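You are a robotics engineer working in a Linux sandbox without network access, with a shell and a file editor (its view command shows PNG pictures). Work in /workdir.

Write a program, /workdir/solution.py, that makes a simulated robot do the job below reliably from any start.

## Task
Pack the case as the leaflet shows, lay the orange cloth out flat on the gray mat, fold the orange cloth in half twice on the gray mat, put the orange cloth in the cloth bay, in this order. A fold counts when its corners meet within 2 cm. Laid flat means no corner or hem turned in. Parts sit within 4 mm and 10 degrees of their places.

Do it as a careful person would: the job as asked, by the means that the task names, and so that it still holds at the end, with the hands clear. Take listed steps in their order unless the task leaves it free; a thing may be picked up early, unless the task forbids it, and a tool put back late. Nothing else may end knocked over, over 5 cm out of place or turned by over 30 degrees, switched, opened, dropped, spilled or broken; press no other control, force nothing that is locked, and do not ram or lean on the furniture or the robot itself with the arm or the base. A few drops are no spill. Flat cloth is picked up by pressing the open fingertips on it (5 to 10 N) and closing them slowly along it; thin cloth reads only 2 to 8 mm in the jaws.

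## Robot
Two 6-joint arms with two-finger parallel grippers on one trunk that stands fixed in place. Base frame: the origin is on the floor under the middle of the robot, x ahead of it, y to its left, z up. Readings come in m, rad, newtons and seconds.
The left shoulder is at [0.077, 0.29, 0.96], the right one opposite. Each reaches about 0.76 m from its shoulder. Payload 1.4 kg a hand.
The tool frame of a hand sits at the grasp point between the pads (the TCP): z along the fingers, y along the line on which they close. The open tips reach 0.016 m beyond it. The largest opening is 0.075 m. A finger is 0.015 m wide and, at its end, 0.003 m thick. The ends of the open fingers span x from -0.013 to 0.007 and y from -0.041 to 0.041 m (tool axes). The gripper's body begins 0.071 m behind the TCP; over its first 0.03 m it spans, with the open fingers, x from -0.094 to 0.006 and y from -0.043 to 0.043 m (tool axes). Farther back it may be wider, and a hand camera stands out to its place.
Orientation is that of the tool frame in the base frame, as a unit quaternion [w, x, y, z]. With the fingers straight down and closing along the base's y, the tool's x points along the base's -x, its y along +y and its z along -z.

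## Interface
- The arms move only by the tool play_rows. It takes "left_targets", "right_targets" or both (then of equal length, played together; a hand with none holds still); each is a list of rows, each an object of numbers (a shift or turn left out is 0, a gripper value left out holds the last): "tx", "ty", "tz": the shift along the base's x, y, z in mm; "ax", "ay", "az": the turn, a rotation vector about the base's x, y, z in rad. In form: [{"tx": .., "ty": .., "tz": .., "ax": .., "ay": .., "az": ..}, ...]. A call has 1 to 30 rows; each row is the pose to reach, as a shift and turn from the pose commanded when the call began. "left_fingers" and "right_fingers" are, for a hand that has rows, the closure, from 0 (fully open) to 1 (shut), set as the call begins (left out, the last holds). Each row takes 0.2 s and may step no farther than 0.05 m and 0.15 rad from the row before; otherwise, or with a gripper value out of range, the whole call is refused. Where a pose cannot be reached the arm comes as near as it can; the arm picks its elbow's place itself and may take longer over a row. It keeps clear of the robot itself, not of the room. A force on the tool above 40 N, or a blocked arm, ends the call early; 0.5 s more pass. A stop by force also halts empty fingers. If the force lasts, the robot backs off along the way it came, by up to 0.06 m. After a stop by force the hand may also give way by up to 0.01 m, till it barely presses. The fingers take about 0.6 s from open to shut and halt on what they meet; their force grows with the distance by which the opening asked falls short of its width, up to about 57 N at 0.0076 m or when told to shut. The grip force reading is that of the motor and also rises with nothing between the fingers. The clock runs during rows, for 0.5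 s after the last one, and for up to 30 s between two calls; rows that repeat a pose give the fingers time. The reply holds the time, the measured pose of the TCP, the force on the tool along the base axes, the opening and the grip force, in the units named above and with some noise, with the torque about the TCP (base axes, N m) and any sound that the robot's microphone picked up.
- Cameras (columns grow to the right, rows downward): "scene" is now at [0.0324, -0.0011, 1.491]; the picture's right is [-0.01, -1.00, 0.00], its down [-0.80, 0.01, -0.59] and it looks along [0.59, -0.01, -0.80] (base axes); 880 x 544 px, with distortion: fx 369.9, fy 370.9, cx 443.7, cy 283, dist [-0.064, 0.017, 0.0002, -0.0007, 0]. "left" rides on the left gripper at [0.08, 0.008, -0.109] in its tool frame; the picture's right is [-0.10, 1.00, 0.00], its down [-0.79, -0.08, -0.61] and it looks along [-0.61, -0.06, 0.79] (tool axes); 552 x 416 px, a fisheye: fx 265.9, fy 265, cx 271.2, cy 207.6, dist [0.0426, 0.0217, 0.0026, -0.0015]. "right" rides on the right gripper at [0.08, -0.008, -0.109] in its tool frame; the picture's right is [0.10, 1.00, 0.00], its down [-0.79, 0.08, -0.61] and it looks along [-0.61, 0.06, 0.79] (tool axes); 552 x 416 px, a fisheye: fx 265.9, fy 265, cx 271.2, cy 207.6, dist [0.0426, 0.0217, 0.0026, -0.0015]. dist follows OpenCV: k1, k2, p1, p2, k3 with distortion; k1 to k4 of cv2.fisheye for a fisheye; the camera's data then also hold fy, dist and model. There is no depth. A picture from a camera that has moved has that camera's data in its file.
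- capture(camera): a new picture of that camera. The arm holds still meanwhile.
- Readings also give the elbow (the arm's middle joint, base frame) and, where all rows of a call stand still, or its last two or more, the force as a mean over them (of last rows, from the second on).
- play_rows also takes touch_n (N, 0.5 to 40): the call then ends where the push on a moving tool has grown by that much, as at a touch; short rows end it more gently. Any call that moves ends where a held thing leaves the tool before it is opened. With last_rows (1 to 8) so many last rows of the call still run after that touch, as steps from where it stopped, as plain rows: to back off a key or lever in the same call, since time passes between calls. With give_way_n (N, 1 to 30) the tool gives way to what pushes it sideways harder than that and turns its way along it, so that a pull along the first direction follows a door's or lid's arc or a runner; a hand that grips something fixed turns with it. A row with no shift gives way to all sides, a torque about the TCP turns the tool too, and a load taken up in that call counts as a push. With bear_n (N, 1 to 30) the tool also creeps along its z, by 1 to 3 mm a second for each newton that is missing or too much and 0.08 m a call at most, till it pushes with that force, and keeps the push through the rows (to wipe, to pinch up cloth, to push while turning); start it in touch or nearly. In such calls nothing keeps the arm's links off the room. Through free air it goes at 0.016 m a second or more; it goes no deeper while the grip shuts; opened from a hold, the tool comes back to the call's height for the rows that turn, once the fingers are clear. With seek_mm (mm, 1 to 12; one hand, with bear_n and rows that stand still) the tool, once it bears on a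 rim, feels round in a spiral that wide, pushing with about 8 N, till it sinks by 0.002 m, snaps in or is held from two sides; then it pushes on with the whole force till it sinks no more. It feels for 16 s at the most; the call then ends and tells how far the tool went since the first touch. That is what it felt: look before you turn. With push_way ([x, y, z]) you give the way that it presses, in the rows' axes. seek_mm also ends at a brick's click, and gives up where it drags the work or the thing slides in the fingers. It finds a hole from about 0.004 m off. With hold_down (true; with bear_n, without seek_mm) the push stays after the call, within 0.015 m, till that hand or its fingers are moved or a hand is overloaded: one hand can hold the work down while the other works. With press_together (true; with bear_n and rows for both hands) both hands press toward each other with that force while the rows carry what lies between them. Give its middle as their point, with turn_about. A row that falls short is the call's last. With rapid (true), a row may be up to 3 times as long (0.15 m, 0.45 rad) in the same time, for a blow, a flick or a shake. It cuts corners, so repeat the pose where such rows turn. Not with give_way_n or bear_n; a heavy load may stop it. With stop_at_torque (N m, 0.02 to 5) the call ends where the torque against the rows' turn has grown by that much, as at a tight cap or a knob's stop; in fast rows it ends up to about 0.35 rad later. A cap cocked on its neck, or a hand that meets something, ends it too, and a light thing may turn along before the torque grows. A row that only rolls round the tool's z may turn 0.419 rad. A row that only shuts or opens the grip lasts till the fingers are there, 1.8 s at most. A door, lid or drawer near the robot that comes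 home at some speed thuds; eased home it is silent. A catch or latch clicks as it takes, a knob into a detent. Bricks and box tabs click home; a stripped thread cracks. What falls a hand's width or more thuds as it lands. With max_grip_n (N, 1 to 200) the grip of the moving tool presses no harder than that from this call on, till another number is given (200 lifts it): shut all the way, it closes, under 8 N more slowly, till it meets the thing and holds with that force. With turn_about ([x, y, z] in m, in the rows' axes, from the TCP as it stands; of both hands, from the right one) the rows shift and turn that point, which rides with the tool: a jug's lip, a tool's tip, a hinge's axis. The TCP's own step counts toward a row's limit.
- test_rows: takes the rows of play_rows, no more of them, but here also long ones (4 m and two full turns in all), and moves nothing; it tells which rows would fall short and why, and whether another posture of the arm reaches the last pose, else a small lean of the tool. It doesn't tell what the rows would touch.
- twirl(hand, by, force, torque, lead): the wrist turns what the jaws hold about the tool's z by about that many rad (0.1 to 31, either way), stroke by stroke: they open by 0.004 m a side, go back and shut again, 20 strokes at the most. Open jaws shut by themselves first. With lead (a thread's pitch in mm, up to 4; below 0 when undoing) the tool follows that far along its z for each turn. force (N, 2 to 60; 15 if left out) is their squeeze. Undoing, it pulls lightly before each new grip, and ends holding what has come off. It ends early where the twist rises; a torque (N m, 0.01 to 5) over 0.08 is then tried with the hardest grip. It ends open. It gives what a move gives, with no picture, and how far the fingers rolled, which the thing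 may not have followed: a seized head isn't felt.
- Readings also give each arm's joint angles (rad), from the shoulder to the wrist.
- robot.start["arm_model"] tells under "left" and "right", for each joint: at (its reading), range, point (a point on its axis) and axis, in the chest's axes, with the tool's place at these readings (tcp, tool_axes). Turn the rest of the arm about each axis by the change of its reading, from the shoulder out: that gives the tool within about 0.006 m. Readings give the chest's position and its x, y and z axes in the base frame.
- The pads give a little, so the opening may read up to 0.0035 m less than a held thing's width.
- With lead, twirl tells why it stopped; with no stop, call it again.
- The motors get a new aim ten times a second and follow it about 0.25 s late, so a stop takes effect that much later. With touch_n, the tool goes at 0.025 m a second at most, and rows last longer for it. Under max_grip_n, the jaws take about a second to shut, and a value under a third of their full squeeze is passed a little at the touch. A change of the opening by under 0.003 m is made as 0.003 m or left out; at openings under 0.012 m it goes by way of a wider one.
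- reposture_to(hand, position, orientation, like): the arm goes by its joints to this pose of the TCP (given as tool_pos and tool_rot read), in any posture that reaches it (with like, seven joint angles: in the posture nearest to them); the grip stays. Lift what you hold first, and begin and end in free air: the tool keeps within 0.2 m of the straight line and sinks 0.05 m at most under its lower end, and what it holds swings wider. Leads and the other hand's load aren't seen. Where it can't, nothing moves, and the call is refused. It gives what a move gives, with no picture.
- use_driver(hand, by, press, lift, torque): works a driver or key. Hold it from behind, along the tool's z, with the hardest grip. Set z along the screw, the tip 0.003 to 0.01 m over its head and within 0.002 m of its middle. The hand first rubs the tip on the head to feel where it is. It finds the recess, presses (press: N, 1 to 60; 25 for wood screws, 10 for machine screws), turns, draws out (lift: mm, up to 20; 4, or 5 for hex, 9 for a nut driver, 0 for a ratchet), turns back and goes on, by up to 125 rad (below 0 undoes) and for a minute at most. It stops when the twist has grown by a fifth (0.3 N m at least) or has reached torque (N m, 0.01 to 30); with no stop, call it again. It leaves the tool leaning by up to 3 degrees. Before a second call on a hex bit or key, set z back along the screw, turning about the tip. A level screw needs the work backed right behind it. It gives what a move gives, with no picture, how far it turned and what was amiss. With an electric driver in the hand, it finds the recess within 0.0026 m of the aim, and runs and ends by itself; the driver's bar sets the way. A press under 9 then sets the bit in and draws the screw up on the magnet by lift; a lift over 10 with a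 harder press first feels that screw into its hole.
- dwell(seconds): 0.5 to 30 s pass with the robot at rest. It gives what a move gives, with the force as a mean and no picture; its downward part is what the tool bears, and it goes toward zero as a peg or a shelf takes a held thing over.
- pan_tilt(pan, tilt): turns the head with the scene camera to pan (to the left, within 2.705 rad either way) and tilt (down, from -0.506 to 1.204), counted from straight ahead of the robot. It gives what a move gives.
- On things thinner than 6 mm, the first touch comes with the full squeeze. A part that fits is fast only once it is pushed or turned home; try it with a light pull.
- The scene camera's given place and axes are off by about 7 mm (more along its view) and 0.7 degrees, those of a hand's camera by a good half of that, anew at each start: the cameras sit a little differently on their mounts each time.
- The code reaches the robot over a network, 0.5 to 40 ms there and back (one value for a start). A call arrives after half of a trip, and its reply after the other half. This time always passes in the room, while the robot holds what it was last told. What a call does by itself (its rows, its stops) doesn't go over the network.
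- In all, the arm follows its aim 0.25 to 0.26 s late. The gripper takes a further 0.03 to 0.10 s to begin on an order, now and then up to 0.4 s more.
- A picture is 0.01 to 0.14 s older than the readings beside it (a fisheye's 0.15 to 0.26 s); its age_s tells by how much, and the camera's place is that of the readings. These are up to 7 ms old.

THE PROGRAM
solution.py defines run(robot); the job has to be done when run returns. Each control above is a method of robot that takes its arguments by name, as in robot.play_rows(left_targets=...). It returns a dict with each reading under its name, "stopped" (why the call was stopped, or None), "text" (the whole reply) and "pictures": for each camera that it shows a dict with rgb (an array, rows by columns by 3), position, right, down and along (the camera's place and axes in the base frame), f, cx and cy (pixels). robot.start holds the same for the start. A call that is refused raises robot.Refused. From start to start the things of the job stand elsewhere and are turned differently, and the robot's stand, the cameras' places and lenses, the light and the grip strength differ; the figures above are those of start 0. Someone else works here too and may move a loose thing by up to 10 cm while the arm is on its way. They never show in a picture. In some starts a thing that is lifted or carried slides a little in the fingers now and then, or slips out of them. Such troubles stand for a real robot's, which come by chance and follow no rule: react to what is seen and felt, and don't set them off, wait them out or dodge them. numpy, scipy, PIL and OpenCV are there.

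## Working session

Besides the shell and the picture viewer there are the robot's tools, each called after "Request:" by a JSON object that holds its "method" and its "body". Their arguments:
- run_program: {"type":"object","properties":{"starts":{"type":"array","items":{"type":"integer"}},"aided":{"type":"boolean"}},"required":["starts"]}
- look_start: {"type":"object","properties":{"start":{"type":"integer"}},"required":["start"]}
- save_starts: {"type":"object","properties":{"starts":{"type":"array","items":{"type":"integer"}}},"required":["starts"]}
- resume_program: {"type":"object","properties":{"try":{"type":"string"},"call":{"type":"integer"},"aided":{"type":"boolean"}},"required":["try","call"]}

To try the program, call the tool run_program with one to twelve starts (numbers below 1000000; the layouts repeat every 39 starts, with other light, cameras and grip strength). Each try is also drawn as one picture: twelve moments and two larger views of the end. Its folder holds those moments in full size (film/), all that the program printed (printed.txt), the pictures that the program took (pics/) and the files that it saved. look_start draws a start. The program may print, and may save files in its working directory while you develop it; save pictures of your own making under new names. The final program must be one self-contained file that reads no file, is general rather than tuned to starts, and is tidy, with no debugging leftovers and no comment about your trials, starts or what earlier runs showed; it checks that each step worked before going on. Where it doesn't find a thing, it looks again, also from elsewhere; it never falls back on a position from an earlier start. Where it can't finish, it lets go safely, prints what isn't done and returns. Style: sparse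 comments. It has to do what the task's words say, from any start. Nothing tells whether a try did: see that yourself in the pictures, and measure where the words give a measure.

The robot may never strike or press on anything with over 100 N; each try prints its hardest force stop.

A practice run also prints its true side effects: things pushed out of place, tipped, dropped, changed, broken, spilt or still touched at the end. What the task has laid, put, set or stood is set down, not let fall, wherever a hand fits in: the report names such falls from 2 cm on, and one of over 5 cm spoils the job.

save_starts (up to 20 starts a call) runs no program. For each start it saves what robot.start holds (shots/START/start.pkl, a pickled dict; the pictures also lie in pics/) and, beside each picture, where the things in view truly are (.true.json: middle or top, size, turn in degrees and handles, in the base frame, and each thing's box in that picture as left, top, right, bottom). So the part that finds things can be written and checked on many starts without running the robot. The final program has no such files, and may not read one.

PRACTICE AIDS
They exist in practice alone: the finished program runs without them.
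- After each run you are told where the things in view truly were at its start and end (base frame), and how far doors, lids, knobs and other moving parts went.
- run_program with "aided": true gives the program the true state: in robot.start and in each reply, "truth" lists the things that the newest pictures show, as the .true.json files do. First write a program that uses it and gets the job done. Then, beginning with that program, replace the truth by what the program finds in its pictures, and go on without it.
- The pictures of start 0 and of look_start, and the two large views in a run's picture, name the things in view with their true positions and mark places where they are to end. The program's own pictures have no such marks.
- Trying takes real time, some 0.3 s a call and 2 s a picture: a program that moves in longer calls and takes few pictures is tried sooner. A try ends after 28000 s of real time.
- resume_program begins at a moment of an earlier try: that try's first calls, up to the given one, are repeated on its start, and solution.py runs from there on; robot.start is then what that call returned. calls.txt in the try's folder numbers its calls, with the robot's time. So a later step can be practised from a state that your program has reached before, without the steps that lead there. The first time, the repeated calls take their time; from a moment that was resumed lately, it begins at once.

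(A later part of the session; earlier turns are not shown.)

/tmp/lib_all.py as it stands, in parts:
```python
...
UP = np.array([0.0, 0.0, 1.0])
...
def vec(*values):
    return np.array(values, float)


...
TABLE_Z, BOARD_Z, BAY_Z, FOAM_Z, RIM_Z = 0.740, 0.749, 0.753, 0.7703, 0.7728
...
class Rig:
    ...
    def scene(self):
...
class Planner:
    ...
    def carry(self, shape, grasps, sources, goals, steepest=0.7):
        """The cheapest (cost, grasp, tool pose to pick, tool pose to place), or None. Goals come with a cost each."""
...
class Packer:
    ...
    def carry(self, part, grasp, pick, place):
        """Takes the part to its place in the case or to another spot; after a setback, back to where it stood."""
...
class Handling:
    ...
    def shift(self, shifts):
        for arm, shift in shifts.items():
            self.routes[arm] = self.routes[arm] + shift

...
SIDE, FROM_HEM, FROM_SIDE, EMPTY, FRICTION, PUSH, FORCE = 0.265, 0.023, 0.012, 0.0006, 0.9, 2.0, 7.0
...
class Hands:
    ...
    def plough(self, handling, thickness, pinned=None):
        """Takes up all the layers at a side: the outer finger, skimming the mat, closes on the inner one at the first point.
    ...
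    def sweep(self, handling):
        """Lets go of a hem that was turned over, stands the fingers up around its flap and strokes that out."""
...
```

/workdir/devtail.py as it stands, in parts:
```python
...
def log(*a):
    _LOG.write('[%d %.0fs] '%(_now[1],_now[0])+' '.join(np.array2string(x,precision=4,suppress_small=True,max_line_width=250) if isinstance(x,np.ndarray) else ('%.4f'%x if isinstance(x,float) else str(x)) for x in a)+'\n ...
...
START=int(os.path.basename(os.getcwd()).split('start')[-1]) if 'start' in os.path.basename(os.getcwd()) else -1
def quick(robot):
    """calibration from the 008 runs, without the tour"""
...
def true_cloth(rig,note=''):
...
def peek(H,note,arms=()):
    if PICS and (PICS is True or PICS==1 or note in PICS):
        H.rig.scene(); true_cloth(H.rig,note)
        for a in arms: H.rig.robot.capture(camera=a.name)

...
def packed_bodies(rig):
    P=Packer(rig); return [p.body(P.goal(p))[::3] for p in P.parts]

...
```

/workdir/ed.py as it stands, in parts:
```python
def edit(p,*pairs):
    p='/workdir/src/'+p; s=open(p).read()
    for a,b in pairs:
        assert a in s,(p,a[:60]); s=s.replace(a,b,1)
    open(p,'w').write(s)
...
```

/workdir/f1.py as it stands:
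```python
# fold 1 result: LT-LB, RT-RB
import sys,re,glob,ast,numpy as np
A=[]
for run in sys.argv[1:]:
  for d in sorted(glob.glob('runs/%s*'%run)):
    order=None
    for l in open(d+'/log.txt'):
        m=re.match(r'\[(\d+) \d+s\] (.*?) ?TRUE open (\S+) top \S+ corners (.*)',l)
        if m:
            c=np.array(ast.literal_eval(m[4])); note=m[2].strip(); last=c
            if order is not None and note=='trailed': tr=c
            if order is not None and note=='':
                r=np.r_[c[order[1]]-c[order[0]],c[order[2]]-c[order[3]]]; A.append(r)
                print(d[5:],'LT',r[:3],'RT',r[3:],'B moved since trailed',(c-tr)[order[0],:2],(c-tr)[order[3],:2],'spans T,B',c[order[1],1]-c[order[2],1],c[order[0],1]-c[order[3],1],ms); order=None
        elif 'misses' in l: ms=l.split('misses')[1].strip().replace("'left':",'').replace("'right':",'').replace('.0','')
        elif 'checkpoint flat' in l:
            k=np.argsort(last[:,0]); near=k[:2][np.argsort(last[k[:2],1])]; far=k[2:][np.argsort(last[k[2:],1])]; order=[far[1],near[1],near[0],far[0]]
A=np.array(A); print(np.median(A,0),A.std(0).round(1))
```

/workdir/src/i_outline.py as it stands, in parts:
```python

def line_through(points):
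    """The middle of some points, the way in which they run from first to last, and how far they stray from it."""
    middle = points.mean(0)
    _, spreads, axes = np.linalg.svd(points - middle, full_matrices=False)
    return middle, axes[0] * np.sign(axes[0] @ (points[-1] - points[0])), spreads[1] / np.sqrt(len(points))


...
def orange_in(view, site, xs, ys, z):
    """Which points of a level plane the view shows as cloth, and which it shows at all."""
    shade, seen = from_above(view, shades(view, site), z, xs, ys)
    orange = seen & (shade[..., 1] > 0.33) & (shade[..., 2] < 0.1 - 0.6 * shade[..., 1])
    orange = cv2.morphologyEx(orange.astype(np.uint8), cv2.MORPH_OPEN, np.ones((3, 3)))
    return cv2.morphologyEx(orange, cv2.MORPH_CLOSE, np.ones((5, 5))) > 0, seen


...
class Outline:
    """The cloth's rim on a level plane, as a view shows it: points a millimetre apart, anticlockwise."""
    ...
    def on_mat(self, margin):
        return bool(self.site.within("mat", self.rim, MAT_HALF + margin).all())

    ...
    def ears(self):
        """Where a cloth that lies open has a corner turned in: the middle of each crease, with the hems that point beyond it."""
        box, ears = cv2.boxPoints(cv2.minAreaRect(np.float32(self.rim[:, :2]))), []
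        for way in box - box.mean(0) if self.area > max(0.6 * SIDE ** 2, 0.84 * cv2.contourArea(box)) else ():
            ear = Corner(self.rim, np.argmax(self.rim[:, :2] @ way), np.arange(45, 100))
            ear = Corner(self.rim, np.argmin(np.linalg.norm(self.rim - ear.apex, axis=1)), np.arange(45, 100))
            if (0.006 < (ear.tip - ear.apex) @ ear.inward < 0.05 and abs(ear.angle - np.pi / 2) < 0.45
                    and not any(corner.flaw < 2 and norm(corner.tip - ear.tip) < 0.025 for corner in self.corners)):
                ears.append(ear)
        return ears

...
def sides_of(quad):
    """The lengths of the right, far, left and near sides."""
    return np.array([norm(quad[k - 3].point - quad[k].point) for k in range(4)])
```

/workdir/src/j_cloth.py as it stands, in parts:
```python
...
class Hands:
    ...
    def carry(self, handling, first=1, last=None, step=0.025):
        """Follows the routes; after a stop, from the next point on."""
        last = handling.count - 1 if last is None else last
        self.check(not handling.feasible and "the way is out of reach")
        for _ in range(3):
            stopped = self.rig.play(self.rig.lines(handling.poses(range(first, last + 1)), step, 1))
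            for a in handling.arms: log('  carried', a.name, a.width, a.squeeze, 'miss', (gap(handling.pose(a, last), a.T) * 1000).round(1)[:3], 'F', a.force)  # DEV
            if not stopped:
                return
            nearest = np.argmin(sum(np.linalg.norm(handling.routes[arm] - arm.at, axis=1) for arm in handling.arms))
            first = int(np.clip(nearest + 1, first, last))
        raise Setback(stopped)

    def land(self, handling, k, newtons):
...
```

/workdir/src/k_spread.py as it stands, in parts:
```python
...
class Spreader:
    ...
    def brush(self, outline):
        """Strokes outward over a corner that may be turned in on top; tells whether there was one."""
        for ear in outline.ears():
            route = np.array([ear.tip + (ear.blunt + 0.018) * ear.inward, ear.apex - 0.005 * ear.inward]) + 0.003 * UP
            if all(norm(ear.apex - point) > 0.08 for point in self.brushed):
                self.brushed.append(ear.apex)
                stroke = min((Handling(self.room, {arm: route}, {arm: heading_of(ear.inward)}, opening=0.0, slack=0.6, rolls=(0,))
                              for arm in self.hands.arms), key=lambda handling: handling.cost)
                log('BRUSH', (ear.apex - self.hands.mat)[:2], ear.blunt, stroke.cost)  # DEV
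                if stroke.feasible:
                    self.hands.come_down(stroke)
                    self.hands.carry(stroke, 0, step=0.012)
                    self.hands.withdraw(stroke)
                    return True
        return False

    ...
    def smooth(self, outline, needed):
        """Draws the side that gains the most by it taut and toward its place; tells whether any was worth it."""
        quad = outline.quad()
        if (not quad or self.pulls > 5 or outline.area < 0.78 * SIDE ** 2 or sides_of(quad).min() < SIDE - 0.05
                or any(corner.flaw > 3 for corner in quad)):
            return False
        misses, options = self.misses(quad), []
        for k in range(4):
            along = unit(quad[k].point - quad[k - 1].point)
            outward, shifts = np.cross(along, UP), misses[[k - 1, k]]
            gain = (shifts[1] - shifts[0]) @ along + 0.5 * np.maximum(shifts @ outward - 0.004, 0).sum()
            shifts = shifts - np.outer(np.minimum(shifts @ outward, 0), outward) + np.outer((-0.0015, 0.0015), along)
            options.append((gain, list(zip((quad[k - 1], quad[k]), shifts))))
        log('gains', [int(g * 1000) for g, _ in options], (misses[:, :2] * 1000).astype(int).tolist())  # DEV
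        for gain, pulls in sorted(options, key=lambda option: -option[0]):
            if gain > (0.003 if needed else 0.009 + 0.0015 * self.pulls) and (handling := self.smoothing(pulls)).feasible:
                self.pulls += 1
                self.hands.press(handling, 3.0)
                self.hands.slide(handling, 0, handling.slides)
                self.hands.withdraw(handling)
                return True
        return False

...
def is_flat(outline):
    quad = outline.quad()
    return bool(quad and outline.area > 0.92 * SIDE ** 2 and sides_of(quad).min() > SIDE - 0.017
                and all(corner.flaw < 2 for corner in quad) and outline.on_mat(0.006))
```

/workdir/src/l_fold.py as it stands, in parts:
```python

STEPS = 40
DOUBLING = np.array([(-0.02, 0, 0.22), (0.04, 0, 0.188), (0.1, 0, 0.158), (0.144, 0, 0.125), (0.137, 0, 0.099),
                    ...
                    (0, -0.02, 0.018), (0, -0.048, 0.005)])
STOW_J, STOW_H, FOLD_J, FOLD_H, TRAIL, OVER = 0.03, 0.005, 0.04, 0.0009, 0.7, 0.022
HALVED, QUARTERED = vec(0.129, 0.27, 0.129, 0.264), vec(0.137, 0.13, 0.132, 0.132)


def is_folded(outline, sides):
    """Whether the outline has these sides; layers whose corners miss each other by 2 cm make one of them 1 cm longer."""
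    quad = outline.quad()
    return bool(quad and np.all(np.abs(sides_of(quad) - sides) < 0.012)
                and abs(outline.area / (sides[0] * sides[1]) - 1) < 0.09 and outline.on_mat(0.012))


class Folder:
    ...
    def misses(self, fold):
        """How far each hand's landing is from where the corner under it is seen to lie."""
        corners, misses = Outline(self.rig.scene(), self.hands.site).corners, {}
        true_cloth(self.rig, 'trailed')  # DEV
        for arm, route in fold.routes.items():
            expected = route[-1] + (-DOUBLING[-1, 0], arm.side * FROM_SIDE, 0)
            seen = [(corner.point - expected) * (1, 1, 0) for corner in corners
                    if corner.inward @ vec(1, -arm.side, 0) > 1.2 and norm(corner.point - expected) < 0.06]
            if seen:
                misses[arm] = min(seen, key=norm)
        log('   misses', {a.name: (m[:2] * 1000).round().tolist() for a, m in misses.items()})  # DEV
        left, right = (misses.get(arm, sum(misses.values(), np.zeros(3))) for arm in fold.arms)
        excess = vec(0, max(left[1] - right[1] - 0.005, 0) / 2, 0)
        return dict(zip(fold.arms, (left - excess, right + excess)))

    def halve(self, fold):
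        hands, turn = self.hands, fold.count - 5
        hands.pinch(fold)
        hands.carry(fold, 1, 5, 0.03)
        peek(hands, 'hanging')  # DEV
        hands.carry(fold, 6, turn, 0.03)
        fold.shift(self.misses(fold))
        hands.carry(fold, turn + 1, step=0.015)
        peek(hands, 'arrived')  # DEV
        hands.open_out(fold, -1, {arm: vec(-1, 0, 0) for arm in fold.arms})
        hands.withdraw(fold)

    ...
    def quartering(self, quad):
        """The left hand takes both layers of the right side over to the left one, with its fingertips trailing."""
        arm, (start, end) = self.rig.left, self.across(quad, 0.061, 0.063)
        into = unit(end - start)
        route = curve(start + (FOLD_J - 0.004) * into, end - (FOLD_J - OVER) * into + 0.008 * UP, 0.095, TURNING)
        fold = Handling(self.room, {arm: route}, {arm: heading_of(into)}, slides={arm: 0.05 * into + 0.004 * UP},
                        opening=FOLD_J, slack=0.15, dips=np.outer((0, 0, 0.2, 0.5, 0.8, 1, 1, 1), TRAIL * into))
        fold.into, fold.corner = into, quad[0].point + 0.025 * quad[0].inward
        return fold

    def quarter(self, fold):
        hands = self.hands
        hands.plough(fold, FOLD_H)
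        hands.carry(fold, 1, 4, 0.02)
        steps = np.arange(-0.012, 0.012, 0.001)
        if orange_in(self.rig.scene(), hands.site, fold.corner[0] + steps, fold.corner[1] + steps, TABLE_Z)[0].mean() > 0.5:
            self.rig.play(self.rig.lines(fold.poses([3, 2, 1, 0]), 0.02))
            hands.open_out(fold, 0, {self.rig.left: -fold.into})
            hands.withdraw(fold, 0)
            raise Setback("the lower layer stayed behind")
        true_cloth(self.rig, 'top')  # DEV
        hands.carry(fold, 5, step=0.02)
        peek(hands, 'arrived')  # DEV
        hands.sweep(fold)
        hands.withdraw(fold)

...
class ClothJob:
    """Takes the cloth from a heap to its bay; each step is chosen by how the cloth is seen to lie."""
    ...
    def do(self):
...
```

```bash
cd /workdir; cat > e_tmp.py <<'E'
from ed import *
edit('i_outline.py',
 ("""and not any(corner.flaw < 2 and norm""","""and not any(corner.flaw < SOUND and norm"""),
 ("""

def line_through(points):""","""

SOUND = 1.6


def line_through(points):"""))
edit('k_spread.py',
 ("""outline.area > 0.92 * SIDE ** 2 and sides_of(quad).min() > SIDE - 0.017
                and all(corner.flaw < 2 for corner in quad)""","""outline.area > 0.93 * SIDE ** 2 and sides_of(quad).min() > SIDE - 0.017
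                and all(corner.flaw < SOUND for corner in quad)"""),
 ("""                or any(corner.flaw > 3 for corner in quad)):""","""                or any(corner.flaw > 3 for corner in quad) or any(ear.blunt > 0.012 for ear in outline.ears())):"""),
 ("""        for ear in outline.ears():
            route""","""        for ear in outline.ears() if self.tucks else ():
            route"""))
edit('l_fold.py',
 ("STEPS = 40","STEPS = 60"),
 ("""STOW_J, STOW_H, FOLD_J, FOLD_H, TRAIL, OVER = 0.03, 0.005, 0.04, 0.0009, 0.7, 0.022
HALVED, QUARTERED = vec(0.129, 0.27, 0.129, 0.264), vec(0.137, 0.13, 0.132, 0.132)


def is_folded(outline, sides):
    \"\"\"Whether the outline has these sides; layers whose corners miss each other by 2 cm make one of them 1 cm longer.\"\"\"
    quad = outline.quad()
    return bool(quad and np.all(np.abs(sides_of(quad) - sides) < 0.012)
                and abs(outline.area / (sides[0] * sides[1]) - 1) < 0.09 and outline.on_mat(0.012))
""","""STOW_J, STOW_H, FOLD_J, FOLD_H, TRAIL, OVER, LOWER_HALF = 0.03, 0.005, 0.04, 0.0009, 0.7, 0.012, 0.125
# The shortest and the longest that the right, far, left and near sides of a true fold are.
HALVED = np.array([(0.117, 0.256, 0.117, 0.252), (0.141, 0.283, 0.141, 0.276)])
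QUARTERED = np.array([(0.123, 0.115, 0.115, 0.119), (0.15, 0.148, 0.144, 0.143)])


def is_folded(outline, bounds):
    \"\"\"Whether the outline has such sides; layers whose corners miss each other by 2 cm make one of them 1 cm longer.\"\"\"
    quad, sides = outline.quad(), bounds.mean(0)
    return bool(quad and np.all(np.clip(sides_of(quad), *bounds) == sides_of(quad))
                and abs(outline.area / (sides[0] * sides[1]) - 1) < 0.1 and outline.on_mat(0.012))
"""),
 ("""        return dict(zip(fold.arms, (left - excess, right + excess)))""",
  """        return dict(zip(fold.arms, (left - excess + (0, 0.003, 0), right + excess + (0, 0.004, 0))))"""),
 ("""        fold.into, fold.corner = into, quad[0].point + 0.025 * quad[0].inward
        return fold
""","""        fold.into, fold.corner = into, quad[3].point
        return fold

    def extent(self, fold):
        \"\"\"Where the cloth begins and ends along its near side, counted from the corner that stays.\"\"\"
        rim = Outline(self.rig.scene(), self.hands.site).rim - fold.corner
        strip = rim[np.abs(rim @ np.cross(fold.into, UP) - 0.019) < 0.011] @ fold.into
        log('   extent', (strip.min(), strip.max()) if len(strip) else None)  # DEV
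        return (strip.min(), np.clip(strip.max(), 0, 0.012)) if len(strip) else (0.0, 0.0)
"""),
 ("""        hands = self.hands
        hands.plough(fold, FOLD_H)
        hands.carry(fold, 1, 4, 0.02)
        steps = np.arange(-0.012, 0.012, 0.001)
        if orange_in(self.rig.scene(), hands.site, fold.corner[0] + steps, fold.corner[1] + steps, TABLE_Z)[0].mean() > 0.5:
""","""        \"\"\"Turns the side over, then draws it on till the crease has rolled to the middle.\"\"\"
        hands = self.hands
        hands.plough(fold, FOLD_H)
        hands.carry(fold, 1, 4, 0.02)
        crease, hem = self.extent(fold)
        if hem - crease > 0.22:
"""),
 ("""        peek(hands, 'arrived')  # DEV
        hands.sweep(fold)
""","""        for _ in range(3):
            surplus = hem + 0.001 - self.extent(fold)[0] - LOWER_HALF
            true_cloth(self.rig, 'arrived')  # DEV
            if not 0.001 < surplus < 0.03:
                break
            fold.shift({self.rig.left: min(1.8 * surplus, 0.016) * fold.into})
            hands.carry(fold, fold.count - 1, step=0.01)
        hands.sweep(fold)
"""))
E
python3 e_tmp.py; cat > /tmp/x.py <<'E'
PICS=('shut',)
LIMIT=480
def experiment(robot):
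    global STOW_H,STOW_J
    STOW_J,STOW_H=((0.03,0.005),(0.022,0.004))[START%2]
    rig=quick(robot); ClothJob(rig,packed_bodies(rig)).do(); log('DONE')
E
./mk.sh /tmp/x.py; ls runs | grep ^008
```

```text
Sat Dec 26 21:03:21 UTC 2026
008_start0
008_start1
008_start11
008_start14
008_start19
008_start25
008_start32
008_start33
008_start35
008_start4
008_start7
008_start8
```

Request:
{"method": "run_program", "body": {"starts": [0,1,4,7,8,11,14,19,25,32,33,35], "aided": true}}

```text
start 0: the program ran to its end; ended at 317 s after 176 calls; force stops 0; side effects: none; picture: runs/045_start0/film.png
truly, at the start (base frame, m): splicing block middle [0.3, -0.381, 0.764], turned 5.0 degrees; leader roll middle [0.418, -0.372, 0.757], turned 75.0 degrees; leader roll middle [0.411, -0.461, 0.753], turned 178.0 degrees; splicing roll middle [0.31, -0.53, 0.748], turned -111.0 degrees; head brush middle [0.58, -0.435, 0.784], turned 35.0 degrees; oil bottle middle [0.572, -0.343, 0.786], turned -160.0 degrees; head cleaner bottle middle [0.491, -0.483, 0.778], turned -9.0 degrees; swab tube middle [0.572, -0.527, 0.779], turned 74.0 degrees; orange cloth middle [0.459, 0.244, 0.753], its own corners [[0.447, 0.353, 0.746], [0.47, 0.293, 0.741], [0.539, 0.15, 0.746], [0.383, 0.254, 0.741]], 29% lying open; gray mat top [0.445, 0.14, 0.74], turned -90.0 degrees; cloth bay top [0.508, -0.182, 0.753], turned -90.0 degrees; case board middle [0.445, -0.26, 0.744], turned -90.0 degrees; tape care case middle [0.445, -0.182, 0.774], turned -90.0 degrees
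truly, at the end (base frame, m): splicing block middle [0.3, -0.381, 0.764], turned 5.0 degrees; leader roll middle [0.418, -0.372, 0.757], turned 75.0 degrees; leader roll middle [0.411, -0.461, 0.753], turned 178.0 degrees; splicing roll middle [0.31, -0.53, 0.748], turned -111.0 degrees; head brush middle [0.58, -0.435, 0.784], turned 35.0 degrees; oil bottle middle [0.572, -0.343, 0.786], turned -160.0 degrees; head cleaner bottle middle [0.491, -0.483, 0.778], turned -9.0 degrees; swab tube middle [0.572, -0.527, 0.779], turned 74.0 degrees; orange cloth middle [0.503, -0.174, 0.758], its own corners [[0.434, -0.112, 0.756], [0.44, -0.116, 0.754], [0.442, -0.11, 0.762], [0.44, -0.11, 0.759]], 25% lying open; gray mat top [0.445, 0.14, 0.74], turned -90.0 degrees; cloth bay top [0.508, -0.182, 0.753], turned -90.0 degrees

start 1: the program ran to its end; ended at 315 s after 182 calls; force stops 0; side effects: none; picture: runs/045_start1/film.png
truly, at the start (base frame, m): splicing block middle [0.281, -0.46, 0.764], turned 0.0 degrees; leader roll middle [0.391, -0.452, 0.757], turned -102.0 degrees; leader roll middle [0.277, -0.382, 0.757], turned -90.0 degrees; splicing roll middle [0.264, -0.542, 0.748], turned 60.0 degrees; head brush middle [0.487, -0.444, 0.784], turned 154.0 degrees; oil bottle middle [0.412, -0.58, 0.777], turned 1.0 degrees; head cleaner bottle middle [0.544, -0.425, 0.787], turned 130.0 degrees; swab tube middle [0.45, -0.544, 0.755], turned 178.0 degrees; orange cloth middle [0.388, 0.194, 0.758], its own corners [[0.372, 0.286, 0.741], [0.399, 0.211, 0.741], [0.457, 0.119, 0.741], [0.3, 0.17, 0.741]], 27% lying open; gray mat top [0.395, 0.09, 0.74], turned -90.0 degrees; cloth bay top [0.458, -0.232, 0.753], turned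 -90.0 degrees; case board middle [0.395, -0.31, 0.744], turned -90.0 degrees; tape care case middle [0.395, -0.232, 0.774], turned -90.0 degrees
truly, at the end (base frame, m): splicing block middle [0.281, -0.46, 0.764], turned 0.0 degrees; leader roll middle [0.391, -0.452, 0.757], turned -102.0 degrees; leader roll middle [0.277, -0.382, 0.757], turned -90.0 degrees; splicing roll middle [0.264, -0.542, 0.748], turned 60.0 degrees; head brush middle [0.487, -0.444, 0.784], turned 154.0 degrees; oil bottle middle [0.412, -0.58, 0.777], turned 1.0 degrees; head cleaner bottle middle [0.544, -0.425, 0.787], turned 130.0 degrees; swab tube middle [0.45, -0.544, 0.755], turned 178.0 degrees; orange cloth middle [0.453, -0.223, 0.757], its own corners [[0.389, -0.166, 0.754], [0.395, -0.161, 0.755], [0.405, -0.158, 0.759], [0.391, -0.163, 0.755]], 25% lying open; gray mat top [0.395, 0.09, 0.74], turned -90.0 degrees; cloth bay top [0.458, -0.232, 0.753], turned -90.0 degrees; case board middle [0.395, -0.31, 0.744], turned -90.0 degrees

start 4: the program ran to its end; ended at 294 s after 174 calls; force stops 0; side effects: none; picture: runs/045_start4/film.png
truly, at the start (base frame, m): splicing block middle [0.289, -0.515, 0.761], turned -138.0 degrees; leader roll middle [0.519, -0.376, 0.757], turned -172.0 degrees; leader roll middle [0.383, -0.537, 0.748], turned 70.0 degrees; splicing roll middle [0.512, -0.541, 0.748], turned -126.0 degrees; head brush middle [0.44, -0.449, 0.784], turned -168.0 degrees; oil bottle middle [0.449, -0.583, 0.777], turned -101.0 degrees; head cleaner bottle middle [0.427, -0.373, 0.787], turned -105.0 degrees; swab tube middle [0.365, -0.408, 0.788], turned 50.0 degrees; orange cloth middle [0.349, 0.141, 0.754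], its own corners [[0.34, 0.259, 0.741], [0.364, 0.176, 0.741], [0.417, 0.072, 0.741], [0.421, 0.143, 0.741]], 25% lying open; gray mat top [0.395, 0.09, 0.74], turned -90.0 degrees; cloth bay top [0.458, -0.232, 0.753], turned -90.0 degrees; case board middle [0.395, -0.31, 0.744], turned -90.0 degrees; tape care case middle [0.395, -0.232, 0.774], turned -90.0 degrees
truly, at the end (base frame, m): splicing block middle [0.289, -0.515, 0.761], turned -138.0 degrees; leader roll middle [0.519, -0.376, 0.757], turned -172.0 degrees; leader roll middle [0.383, -0.537, 0.748], turned 70.0 degrees; splicing roll middle [0.512, -0.541, 0.748], turned -126.0 degrees; head brush middle [0.44, -0.449, 0.784], turned -168.0 degrees; oil bottle middle [0.449, -0.583, 0.777], turned -101.0 degrees; head cleaner bottle middle [0.427, -0.373, 0.787], turned -105.0 degrees; swab tube middle [0.365, -0.408, 0.788], turned 50.0 degrees; orange cloth middle [0.452, -0.23, 0.759], its own corners [[0.402, -0.169, 0.766], [0.395, -0.161, 0.755], [0.388, -0.157, 0.757], [0.428, -0.169, 0.756]], 24% lying open; gray mat top [0.395, 0.09, 0.74], turned -90.0 degrees; cloth bay top [0.458, -0.232, 0.753], turned -90.0 degrees; case board middle [0.395, -0.31, 0.744], turned -90.0 degrees; tape care case middle [0.395, -0.232, 0.774], turned -90.0 degrees

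start 7: the program ran to its end; ended at 278 s after 156 calls; force stops 0; side effects: none; picture: runs/045_start7/film.png
truly, at the start (base frame, m): splicing block middle [0.474, -0.631, 0.755], turned 26.0 degrees; leader roll middle [0.389, -0.611, 0.748], turned 139.0 degrees; leader roll middle [0.383, -0.499, 0.757], turned -84.0 degrees; splicing roll middle [0.292, -0.558, 0.753], turned -172.0 degrees; head brush middle [0.461, -0.47, 0.784], turned 12.0 degrees; oil bottle middle [0.252, -0.619, 0.777], turned -132.0 degrees; head cleaner bottle middle [0.519, -0.488, 0.787], turned -111.0 degrees; swab tube middle [0.355, -0.419, 0.788], turned 50.0 degrees; orange cloth middle [0.414, 0.115, 0.757], its own corners [[0.416, 0.23, 0.741], [0.421, 0.134, 0.741], [0.478, 0.009, 0.741], [0.332, 0.11, 0.741]], 27% lying open; gray mat top [0.395, 0.04, 0.74], turned -90.0 degrees; cloth bay top [0.458, -0.282, 0.753], turned -90.0 degrees; case board middle [0.395, -0.36, 0.744], turned -90.0 degrees; tape care case middle [0.395, -0.282, 0.774], turned -90.0 degrees
truly, at the end (base frame, m): splicing block middle [0.474, -0.631, 0.755], turned 26.0 degrees; leader roll middle [0.389, -0.611, 0.748], turned 139.0 degrees; leader roll middle [0.383, -0.499, 0.757], turned -84.0 degrees; splicing roll middle [0.292, -0.558, 0.753], turned -172.0 degrees; head brush middle [0.461, -0.47, 0.784], turned 12.0 degrees; oil bottle middle [0.252, -0.619, 0.777], turned -132.0 degrees; head cleaner bottle middle [0.519, -0.488, 0.787], turned -111.0 degrees; swab tube middle [0.355, -0.419, 0.788], turned 50.0 degrees; orange cloth middle [0.454, -0.272, 0.756], its own corners [[0.389, -0.212, 0.754], [0.393, -0.21, 0.757], [0.384, -0.21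, 0.754], [0.395, -0.211, 0.755]], 26% lying open; gray mat top [0.395, 0.04, 0.74], turned -90.0 degrees; cloth bay top [0.458, -0.282, 0.753], turned -90.0 degrees; case board middle [0.395, -0.36, 0.744], turned -90.0 degrees; tape care case middle [0.395, -0.282, 0.774], turned -90.0 degrees

start 8: the program ran to its end; ended at 489 s after 270 calls; force stops 0; side effects: none; picture: runs/045_start8/film.png
truly, at the start (base frame, m): splicing block middle [0.353, -0.403, 0.763], turned -85.0 degrees; leader roll middle [0.307, -0.282, 0.757], turned -90.0 degrees; leader roll middle [0.209, -0.29, 0.757], turned -173.0 degrees; splicing roll middle [0.416, -0.377, 0.757], turned -11.0 degrees; head brush middle [0.304, -0.408, 0.775], turned 63.0 degrees; oil bottle middle [0.299, -0.477, 0.777], turned -165.0 degrees; head cleaner bottle middle [0.487, -0.463, 0.778], turned 113.0 degrees; swab tube middle [0.404, -0.467, 0.779], turned -71.0 degrees; orange cloth middle [0.301, 0.241, 0.758], its own corners [[0.289, 0.354, 0.742], [0.305, 0.265, 0.741], [0.369, 0.173, 0.741], [0.227, 0.194, 0.741]], 23% lying open; gray mat top [0.345, 0.19, 0.74], turned -90.0 degrees; cloth bay top [0.408, -0.132, 0.753], turned -90.0 degrees; case board middle [0.345, -0.21, 0.744], turned -90.0 degrees; tape care case middle [0.345, -0.132, 0.774], turned -90.0 degrees; case leaflet middle [0.667, -0.024, 0.873], turned -80.0 degrees; blue t-shirt middle [0.635, -0.396, 0.775], its own corners (two of the hem, then the upper outer ends) [[0.63, -0.477, 0.742], [0.612, -0.401, 0.741], [0.733, -0.38, 0.741], [0.562, -0.457, 0.743]], the middle of its top edge [0.688, -0.304, 0.742], 17% lying open
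truly, at the end (base frame, m): splicing block middle [0.353, -0.403, 0.763], turned -85.0 degrees; leader roll middle [0.307, -0.282, 0.757], turned -90.0 degrees; leader roll middle [0.209, -0.29, 0.757], turned -173.0 degrees; splicing roll middle [0.416, -0.377, 0.757], turned -11.0 degrees; head brush middle [0.304, -0.408, 0.775], turned 63.0 degrees; oil bottle middle [0.299, -0.477, 0.777], turned -165.0 degrees; head cleaner bottle middle [0.487, -0.463, 0.778], turned 113.0 degrees; swab tube middle [0.404, -0.467, 0.779], turned -71.0 degrees; orange cloth middle [0.401, 0.146, 0.744], its own corners [[0.407, 0.01, 0.742], [0.489, 0.042, 0.741], [0.491, 0.287, 0.742], [0.352, 0.266, 0.742]], 64% lying open; gray mat top [0.345, 0.19, 0.74], turned -90.0 degrees; cloth bay top [0.408, -0.132, 0.753], turned -90.0 degrees

start 11: the program ran to its end; ended at 489 s after 311 calls; force stops 0; side effects: none; picture: runs/045_start11/film.png
truly, at the start (base frame, m): splicing block middle [0.434, -0.67, 0.755], turned 62.0 degrees; leader roll middle [0.207, -0.484, 0.757], turned 75.0 degrees; leader roll middle [0.252, -0.6, 0.756], turned 1.0 degrees; splicing roll middle [0.301, -0.478, 0.757], turned 39.0 degrees; head brush middle [0.297, -0.68, 0.775], turned 38.0 degrees; oil bottle middle [0.369, -0.494, 0.786], turned 21.0 degrees; head cleaner bottle middle [0.481, -0.498, 0.787], turned -90.0 degrees; swab tube middle [0.492, -0.585, 0.788], turned 2.0 degrees; orange cloth middle [0.332, 0.11, 0.757], its own corners [[0.339, 0.215, 0.741], [0.339, 0.137, 0.74], [0.395, -0.011, 0.741], [0.249, 0.132, 0.741]], 31% lying open; gray mat top [0.345, -0.01, 0.74], turned -90.0 degrees; cloth bay top [0.408, -0.332, 0.753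], turned -90.0 degrees; case board middle [0.345, -0.41, 0.744], turned -90.0 degrees; tape care case middle [0.345, -0.332, 0.774], turned -90.0 degrees; case leaflet middle [0.664, -0.058, 0.873], turned -84.0 degrees
truly, at the end (base frame, m): splicing block middle [0.434, -0.67, 0.755], turned 62.0 degrees; leader roll middle [0.207, -0.484, 0.757], turned 75.0 degrees; leader roll middle [0.252, -0.6, 0.756], turned 1.0 degrees; splicing roll middle [0.301, -0.478, 0.757], turned 39.0 degrees; head brush middle [0.297, -0.68, 0.775], turned 38.0 degrees; oil bottle middle [0.369, -0.494, 0.786], turned 21.0 degrees; head cleaner bottle middle [0.481, -0.498, 0.787], turned -90.0 degrees; swab tube middle [0.492, -0.585, 0.788], turned 2.0 degrees; orange cloth middle [0.365, 0.042, 0.747], its own corners [[0.319, 0.18, 0.741], [0.367, -0.071, 0.74], [0.388, -0.095, 0.747], [0.384, 0.168, 0.751]], 33% lying open; gray mat top [0.345, -0.01, 0.74], turned -90.0 degrees; cloth bay top [0.408, -0.332, 0.753], turned -90.0 degrees; tape care case middle [0.345, -0.332, 0.774], turned -90.0 degrees; case board middle [0.345, -0.41, 0.744], turned -90.0 degrees; case leaflet middle [0.664, -0.058, 0.873], turned -84.0 degrees
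The fold is not true; starting over.

start 14: the program ran to its end; ended at 514 s after 310 calls; force stops 0; side effects: none; picture: runs/045_start14/film.png
truly, at the start (base frame, m): splicing block middle [0.511, -0.567, 0.755], turned -23.0 degrees; leader roll middle [0.322, -0.386, 0.757], turned -176.0 degrees; leader roll middle [0.249, -0.382, 0.757], turned -94.0 degrees; splicing roll middle [0.512, -0.372, 0.757], turned 104.0 degrees; head brush middle [0.424, -0.572, 0.775], turned -146.0 degrees; oil bottle middle [0.441, -0.395, 0.786], turned 39.0 degrees; head cleaner bottle middle [0.339, -0.573, 0.778], turned -35.0 degrees; swab tube middle [0.379, -0.535, 0.755], turned 23.0 degrees; orange cloth middle [0.332, 0.104, 0.757], its own corners [[0.341, 0.222, 0.743], [0.343, 0.125, 0.741], [0.399, 0.035, 0.741], [0.235, 0.097, 0.74]], 28% lying open; gray mat top [0.395, 0.09, 0.74], turned -90.0 degrees; cloth bay top [0.458, -0.232, 0.753], turned -90.0 degrees; case board middle [0.395, -0.31, 0.744], turned -90.0 degrees; tape care case middle [0.395, -0.232, 0.774], turned -90.0 degrees
truly, at the end (base frame, m): splicing block middle [0.511, -0.567, 0.755], turned -23.0 degrees; leader roll middle [0.322, -0.386, 0.757], turned -176.0 degrees; leader roll middle [0.249, -0.382, 0.757], turned -94.0 degrees; splicing roll middle [0.512, -0.372, 0.757], turned 104.0 degrees; head brush middle [0.424, -0.572, 0.775], turned -146.0 degrees; oil bottle middle [0.441, -0.395, 0.786], turned 39.0 degrees; head cleaner bottle middle [0.339, -0.573, 0.778], turned -35.0 degrees; swab tube middle [0.379, -0.535, 0.755], turned 23.0 degrees; orange cloth middle [0.455, -0.225, 0.757], its own corners [[0.39, -0.163, 0.767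], [0.391, -0.165, 0.755], [0.391, -0.165, 0.754], [0.388, -0.169, 0.765]], 25% lying open; gray mat top [0.395, 0.09, 0.74], turned -90.0 degrees; cloth bay top [0.458, -0.232, 0.753], turned -90.0 degrees; case board middle [0.395, -0.31, 0.744], turned -90.0 degrees
The fold is not true; starting over.

start 19: the program ran to its end; ended at 270 s after 149 calls; force stops 0; side effects: none; picture: runs/045_start19/film.png
truly, at the start (base frame, m): splicing block middle [0.546, -0.522, 0.755], turned 172.0 degrees; leader roll middle [0.312, -0.448, 0.756], turned 87.0 degrees; leader roll middle [0.297, -0.342, 0.757], turned -153.0 degrees; splicing roll middle [0.529, -0.344, 0.757], turned -16.0 degrees; head brush middle [0.518, -0.414, 0.784], turned 116.0 degrees; oil bottle middle [0.413, -0.331, 0.786], turned -119.0 degrees; head cleaner bottle middle [0.595, -0.348, 0.787], turned 126.0 degrees; swab tube middle [0.435, -0.509, 0.779], turned -155.0 degrees; orange cloth middle [0.396, 0.195, 0.754], its own corners [[0.374, 0.287, 0.741], [0.415, 0.22, 0.741], [0.476, 0.126, 0.741], [0.303, 0.143, 0.741]], 29% lying open; gray mat top [0.445, 0.14, 0.74], turned -90.0 degrees; cloth bay top [0.508, -0.182, 0.753], turned -90.0 degrees; case board middle [0.445, -0.26, 0.744], turned -90.0 degrees; tape care case middle [0.445, -0.182, 0.774], turned -90.0 degrees
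truly, at the end (base frame, m): splicing block middle [0.546, -0.522, 0.755], turned 172.0 degrees; leader roll middle [0.312, -0.448, 0.756], turned 87.0 degrees; leader roll middle [0.297, -0.342, 0.757], turned -153.0 degrees; splicing roll middle [0.529, -0.344, 0.757], turned -16.0 degrees; head brush middle [0.518, -0.414, 0.784], turned 116.0 degrees; oil bottle middle [0.413, -0.331, 0.786], turned -119.0 degrees; head cleaner bottle middle [0.595, -0.348, 0.787], turned 126.0 degrees; swab tube middle [0.435, -0.509, 0.779], turned -155.0 degrees; orange cloth middle [0.497, -0.184, 0.757], its own corners [[0.427, -0.131, 0.755], [0.434, -0.129, 0.761], [0.422, -0.123, 0.76], [0.432, -0.128, 0.755]], 26% lying open; gray mat top [0.445, 0.14, 0.74], turned -90.0 degrees; cloth bay top [0.508, -0.182, 0.753], turned -90.0 degrees

start 25: the program ran to its end; ended at 512 s after 314 calls; force stops 0; side effects: none; picture: runs/045_start25/film.png
truly, at the start (base frame, m): splicing block middle [0.272, -0.514, 0.761], turned -84.0 degrees; leader roll middle [0.357, -0.382, 0.757], turned -90.0 degrees; leader roll middle [0.277, -0.382, 0.757], turned -90.0 degrees; splicing roll middle [0.529, -0.564, 0.748], turned 121.0 degrees; head brush middle [0.449, -0.543, 0.775], turned -135.0 degrees; oil bottle middle [0.253, -0.44, 0.786], turned -144.0 degrees; head cleaner bottle middle [0.441, -0.448, 0.787], turned 106.0 degrees; swab tube middle [0.535, -0.444, 0.788], turned -155.0 degrees; orange cloth middle [0.438, 0.186, 0.755], its own corners [[0.419, 0.274, 0.741], [0.448, 0.202, 0.741], [0.51, 0.105, 0.741], [0.345, 0.15, 0.741]], 27% lying open; gray mat top [0.395, 0.09, 0.74], turned -90.0 degrees; cloth bay top [0.458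, -0.232, 0.753], turned -90.0 degrees; tape care case middle [0.395, -0.232, 0.774], turned -90.0 degrees; case board middle [0.395, -0.31, 0.744], turned -90.0 degrees; case leaflet middle [0.709, -0.094, 0.873], turned -101.0 degrees
truly, at the end (base frame, m): splicing block middle [0.272, -0.514, 0.761], turned -84.0 degrees; leader roll middle [0.357, -0.382, 0.757], turned -90.0 degrees; leader roll middle [0.277, -0.382, 0.757], turned -90.0 degrees; splicing roll middle [0.529, -0.564, 0.748], turned 121.0 degrees; head brush middle [0.449, -0.543, 0.775], turned -135.0 degrees; oil bottle middle [0.253, -0.44, 0.786], turned -144.0 degrees; head cleaner bottle middle [0.441, -0.448, 0.787], turned 106.0 degrees; swab tube middle [0.535, -0.444, 0.788], turned -155.0 degrees; orange cloth middle [0.437, 0.046, 0.743], its own corners [[0.541, 0.175, 0.741], [0.326, 0.173, 0.741], [0.331, -0.087, 0.741], [0.535, -0.077, 0.754]], 84% lying open; gray mat top [0.395, 0.09, 0.74], turned -90.0 degrees; cloth bay top [0.458, -0.232, 0.753], turned -90.0 degrees; tape care case middle [0.395, -0.232, 0.774], turned -90.0 degrees; case board middle [0.395, -0.31, 0.744], turned -90.0 degrees; case leaflet middle [0.709, -0.094, 0.873], turned -101.0 degrees
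The fold is not true; starting over.

start 32: the program ran to its end; ended at 486 s after 284 calls; force stops 0; side effects: none; picture: runs/045_start32/film.png
truly, at the start (base frame, m): splicing block middle [0.494, -0.504, 0.764], turned 176.0 degrees; leader roll middle [0.37, -0.475, 0.757], turned 43.0 degrees; leader roll middle [0.19, -0.491, 0.757], turned 1.0 degrees; splicing roll middle [0.448, -0.565, 0.748], turned 6.0 degrees; head brush middle [0.271, -0.521, 0.784], turned -119.0 degrees; oil bottle middle [0.382, -0.541, 0.786], turned 77.0 degrees; head cleaner bottle middle [0.438, -0.629, 0.778], turned -44.0 degrees; swab tube middle [0.216, -0.6, 0.755], turned -180.0 degrees; orange cloth middle [0.386, 0.095, 0.754], its own corners [[0.378, 0.21, 0.743], [0.392, 0.123, 0.741], [0.432, 0.015, 0.742], [0.478, 0.106, 0.742]], 30% lying open; gray mat top [0.345, 0.04, 0.74], turned -90.0 degrees; cloth bay top [0.408, -0.282, 0.753], turned -90.0 degrees; case board middle [0.345, -0.36, 0.744], turned -90.0 degrees; tape care case middle [0.345, -0.282, 0.774], turned -90.0 degrees
truly, at the end (base frame, m): splicing block middle [0.494, -0.504, 0.764], turned 176.0 degrees; leader roll middle [0.37, -0.475, 0.757], turned 43.0 degrees; leader roll middle [0.19, -0.491, 0.757], turned 1.0 degrees; splicing roll middle [0.448, -0.565, 0.748], turned 6.0 degrees; head brush middle [0.271, -0.521, 0.784], turned -119.0 degrees; oil bottle middle [0.382, -0.541, 0.786], turned 77.0 degrees; head cleaner bottle middle [0.438, -0.629, 0.778], turned -44.0 degrees; swab tube middle [0.216, -0.6, 0.755], turned -180.0 degrees; orange cloth middle [0.434, 0.043, 0.746], its own corners [[0.317, 0.031, 0.746], [0.363, 0.132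, 0.754], [0.495, 0.134, 0.754], [0.494, -0.043, 0.767]], 56% lying open; gray mat top [0.345, 0.04, 0.74], turned -90.0 degrees; cloth bay top [0.408, -0.282, 0.753], turned -90.0 degrees; tape care case middle [0.345, -0.282, 0.774], turned -90.0 degrees; case board middle [0.345, -0.36, 0.744], turned -90.0 degrees; case leaflet middle [0.654, -0.203, 0.873], turned -89.0 degrees

start 33: the program ran to its end; ended at 300 s after 167 calls; force stops 0; side effects: none; picture: runs/045_start33/film.png
truly, at the start (base frame, m): splicing block middle [0.289, -0.465, 0.751], turned -8.0 degrees; leader roll middle [0.307, -0.332, 0.757], turned -90.0 degrees; leader roll middle [0.227, -0.332, 0.757], turned -90.0 degrees; splicing roll middle [0.277, -0.525, 0.748], turned 130.0 degrees; head brush middle [0.337, -0.501, 0.775], turned -47.0 degrees; oil bottle middle [0.334, -0.406, 0.786], turned 78.0 degrees; head cleaner bottle middle [0.459, -0.37, 0.787], turned 124.0 degrees; swab tube middle [0.478, -0.501, 0.779], turned -132.0 degrees; orange cloth middle [0.319, 0.226, 0.754], its own corners [[0.321, 0.34, 0.741], [0.332, 0.266, 0.741], [0.402, 0.136, 0.741], [0.24, 0.218, 0.741]], 30% lying open; gray mat top [0.345, 0.14, 0.74], turned -90.0 degrees; cloth bay top [0.408, -0.182, 0.753], turned -90.0 degrees; case board middle [0.345, -0.26, 0.744], turned -90.0 degrees; tape care case middle [0.345, -0.182, 0.774], turned -90.0 degrees; case leaflet middle [0.664, 0.015, 0.873], turned -89.0 degrees; blue t-shirt middle [0.635, -0.446, 0.775], its own corners (two of the hem, then the upper outer ends) [[0.63, -0.527, 0.742], [0.612, -0.451, 0.741], [0.733, -0.43, 0.741], [0.562, -0.507, 0.743]], the middle of its top edge [0.688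, -0.354, 0.742], 17% lying open
truly, at the end (base frame, m): splicing block middle [0.289, -0.465, 0.751], turned -8.0 degrees; leader roll middle [0.307, -0.332, 0.757], turned -90.0 degrees; leader roll middle [0.227, -0.332, 0.757], turned -90.0 degrees; splicing roll middle [0.277, -0.525, 0.748], turned 130.0 degrees; head brush middle [0.337, -0.501, 0.775], turned -47.0 degrees; oil bottle middle [0.334, -0.406, 0.786], turned 78.0 degrees; head cleaner bottle middle [0.459, -0.37, 0.787], turned 124.0 degrees; swab tube middle [0.478, -0.501, 0.779], turned -132.0 degrees; orange cloth middle [0.402, -0.167, 0.757], its own corners [[0.331, -0.103, 0.754], [0.349, -0.119, 0.764], [0.341, -0.098, 0.762], [0.34, -0.101, 0.756]], 27% lying open; gray mat top [0.345, 0.14, 0.74], turned -90.0 degrees; cloth bay top [0.408, -0.182, 0.753], turned -90.0 degrees; case board middle [0.345, -0.26, 0.744], turned -90.0 degrees
Trying again: the cloth was moved

start 35: the program ran to its end; ended at 509 s after 301 calls; force stops 0; side effects: none; picture: runs/045_start35/film.png
truly, at the start (base frame, m): splicing block middle [0.459, -0.424, 0.764], turned -54.0 degrees; leader roll middle [0.365, -0.576, 0.748], turned -30.0 degrees; leader roll middle [0.291, -0.551, 0.748], turned 4.0 degrees; splicing roll middle [0.246, -0.44, 0.757], turned -20.0 degrees; head brush middle [0.412, -0.542, 0.75], turned 1.0 degrees; oil bottle middle [0.516, -0.422, 0.786], turned 9.0 degrees; head cleaner bottle middle [0.372, -0.403, 0.787], turned -74.0 degrees; swab tube middle [0.535, -0.558, 0.779], turned -32.0 degrees; orange cloth middle [0.346, 0.196, 0.755], its own corners [[0.345, 0.312, 0.743], [0.368, 0.236, 0.741], [0.418, 0.099, 0.743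], [0.278, 0.21, 0.741]], 28% lying open; gray mat top [0.395, 0.09, 0.74], turned -90.0 degrees; cloth bay top [0.458, -0.232, 0.753], turned -90.0 degrees; case board middle [0.395, -0.31, 0.744], turned -90.0 degrees; tape care case middle [0.395, -0.232, 0.774], turned -90.0 degrees
truly, at the end (base frame, m): splicing block middle [0.459, -0.424, 0.764], turned -54.0 degrees; leader roll middle [0.365, -0.576, 0.748], turned -30.0 degrees; leader roll middle [0.291, -0.551, 0.748], turned 4.0 degrees; splicing roll middle [0.246, -0.44, 0.757], turned -20.0 degrees; head brush middle [0.412, -0.542, 0.75], turned 1.0 degrees; oil bottle middle [0.516, -0.422, 0.786], turned 9.0 degrees; head cleaner bottle middle [0.372, -0.403, 0.787], turned -74.0 degrees; swab tube middle [0.535, -0.558, 0.779], turned -32.0 degrees; orange cloth middle [0.334, 0.044, 0.745], its own corners [[0.463, -0.067, 0.741], [0.222, -0.085, 0.741], [0.22, 0.145, 0.741], [0.428, 0.128, 0.746]], 74% lying open; gray mat top [0.395, 0.09, 0.74], turned -90.0 degrees; cloth bay top [0.458, -0.232, 0.753], turned -90.0 degrees; tape care case middle [0.395, -0.232, 0.774], turned -90.0 degrees; case board middle [0.395, -0.31, 0.744], turned -90.0 degrees; case leaflet middle [0.732, -0.103, 0.873], turned -95.0 degrees
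```

```bash
cd /workdir; python3 rel.py 045 | sed 's/| top[^|]*//g; s/| hel[^|]*//g' | cut -c1-520; python3 f1.py 045 | tail -1
```

```text
045_start0  {2.6@13} | arr 0,8,2 9,-10,32 14,-15,36 [43] | arr -1,8,2 8,-10,32 14,-13,36 [42] | - -2,8,1 3,10,5 5,8,9 [13] L135 129 129 135 | shu -3,8,1 3,11,4 6,10,8 [14] | bay -6,4,2 0,6,5 2,6,8 [10]
045_start1  {3.4@11} | arr 6,6,1 26,-11,10 3,-35,32 [51] | arr 6,7,2 30,5,8 6,-18,32 [41] | arr 5,7,1 31,15,5 6,-8,33 [44] | - 4,7,1 30,15,5 2,9,1 [33] L134 140 116 126 | shu 4,7,0 30,16,3 3,9,1 [34] | bay 2,3,1 16,8,5 6,5,1 [18]
045_start11  BAD
045_start14  {2.2@58} | arr 8,14,-6 40,0,-1 2,-31,13 [51] | arr 8,14,-6 41,1,0 3,-30,13 [50] | - 7,17,-6 39,3,-1 0,0,6 [39] L118 132 120 144 BAD L135 273 132 256 {3.1@6} | arr 3,-2,1 4,-29,31 12,-39,35 [53] | arr 3,-2,1 5,-21,30 11,-31,34 [47] | arr 3,-2,1 5,-17,30 12,-27,34 [45] | - 2,-2,1 -1,5,14 -3,0,12 [15] L138 132 131 133 | shu 2,-2,1 0,5,14 -3,-1,11 [14] | bay 0,0,1 -1,2,13 -3,-4,11 [13]
045_start19  {2.8@5} | arr 12,4,0 1,-29,27 23,-40,32 [56] | arr 11,5,1 2,-17,28 23,-24,31 [45] | arr 11,5,1 2,-13,27 24,-21,31 [44] | - 9,5,1 -3,14,5 9,7,8 [15] L135 137 131 139 | shu 7,4,0 -5,12,6 6,5,7 [15] | bay 5,3,0 -5,8,5 7,2,6 [13]
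045_start25  BAD
045_start33  {2.7@50} | arr 13,3,1 15,-13,37 34,-33,28 [55] | arr 13,4,1 14,-3,33 35,-26,28 [51] | - 11,4,1 9,7,18 23,-3,15 [27] L135 124 130 126 | shu 9,3,1 6,7,15 20,-3,13 [24] | bay 9,2,2 10,5,8 18,-16,10 [26]
045_start4  {2.7@7} | arr 8,9,-2 39,-4,7 24,-16,32 [45] | arr 8,9,-2 39,-5,7 23,-15,32 [44] | - 5,7,0 36,-6,6 11,-6,11 [36] L128 131 123 134 | shu -3,9,1 35,-3,1 9,-4,11 [39] | bay -7,4,2 33,-8,1 7,-8,11 [41]
045_start7  {2.9@8} | arr 10,2,1 0,-8,13 25,-39,42 [62] | arr 9,2,1 -2,5,13 24,-24,41 [53] | - 9,2,1 -2,5,0 5,3,3 [11] L136 135 131 129 | shu 7,2,1 -5,4,0 3,4,3 [12] | bay 6,1,1 -5,2,0 4,2,3 [11]
[ 9.   3.   1.  -3.   1.5  0. ] [6.  3.7 1.5 5.8 9.3 2.5]
```

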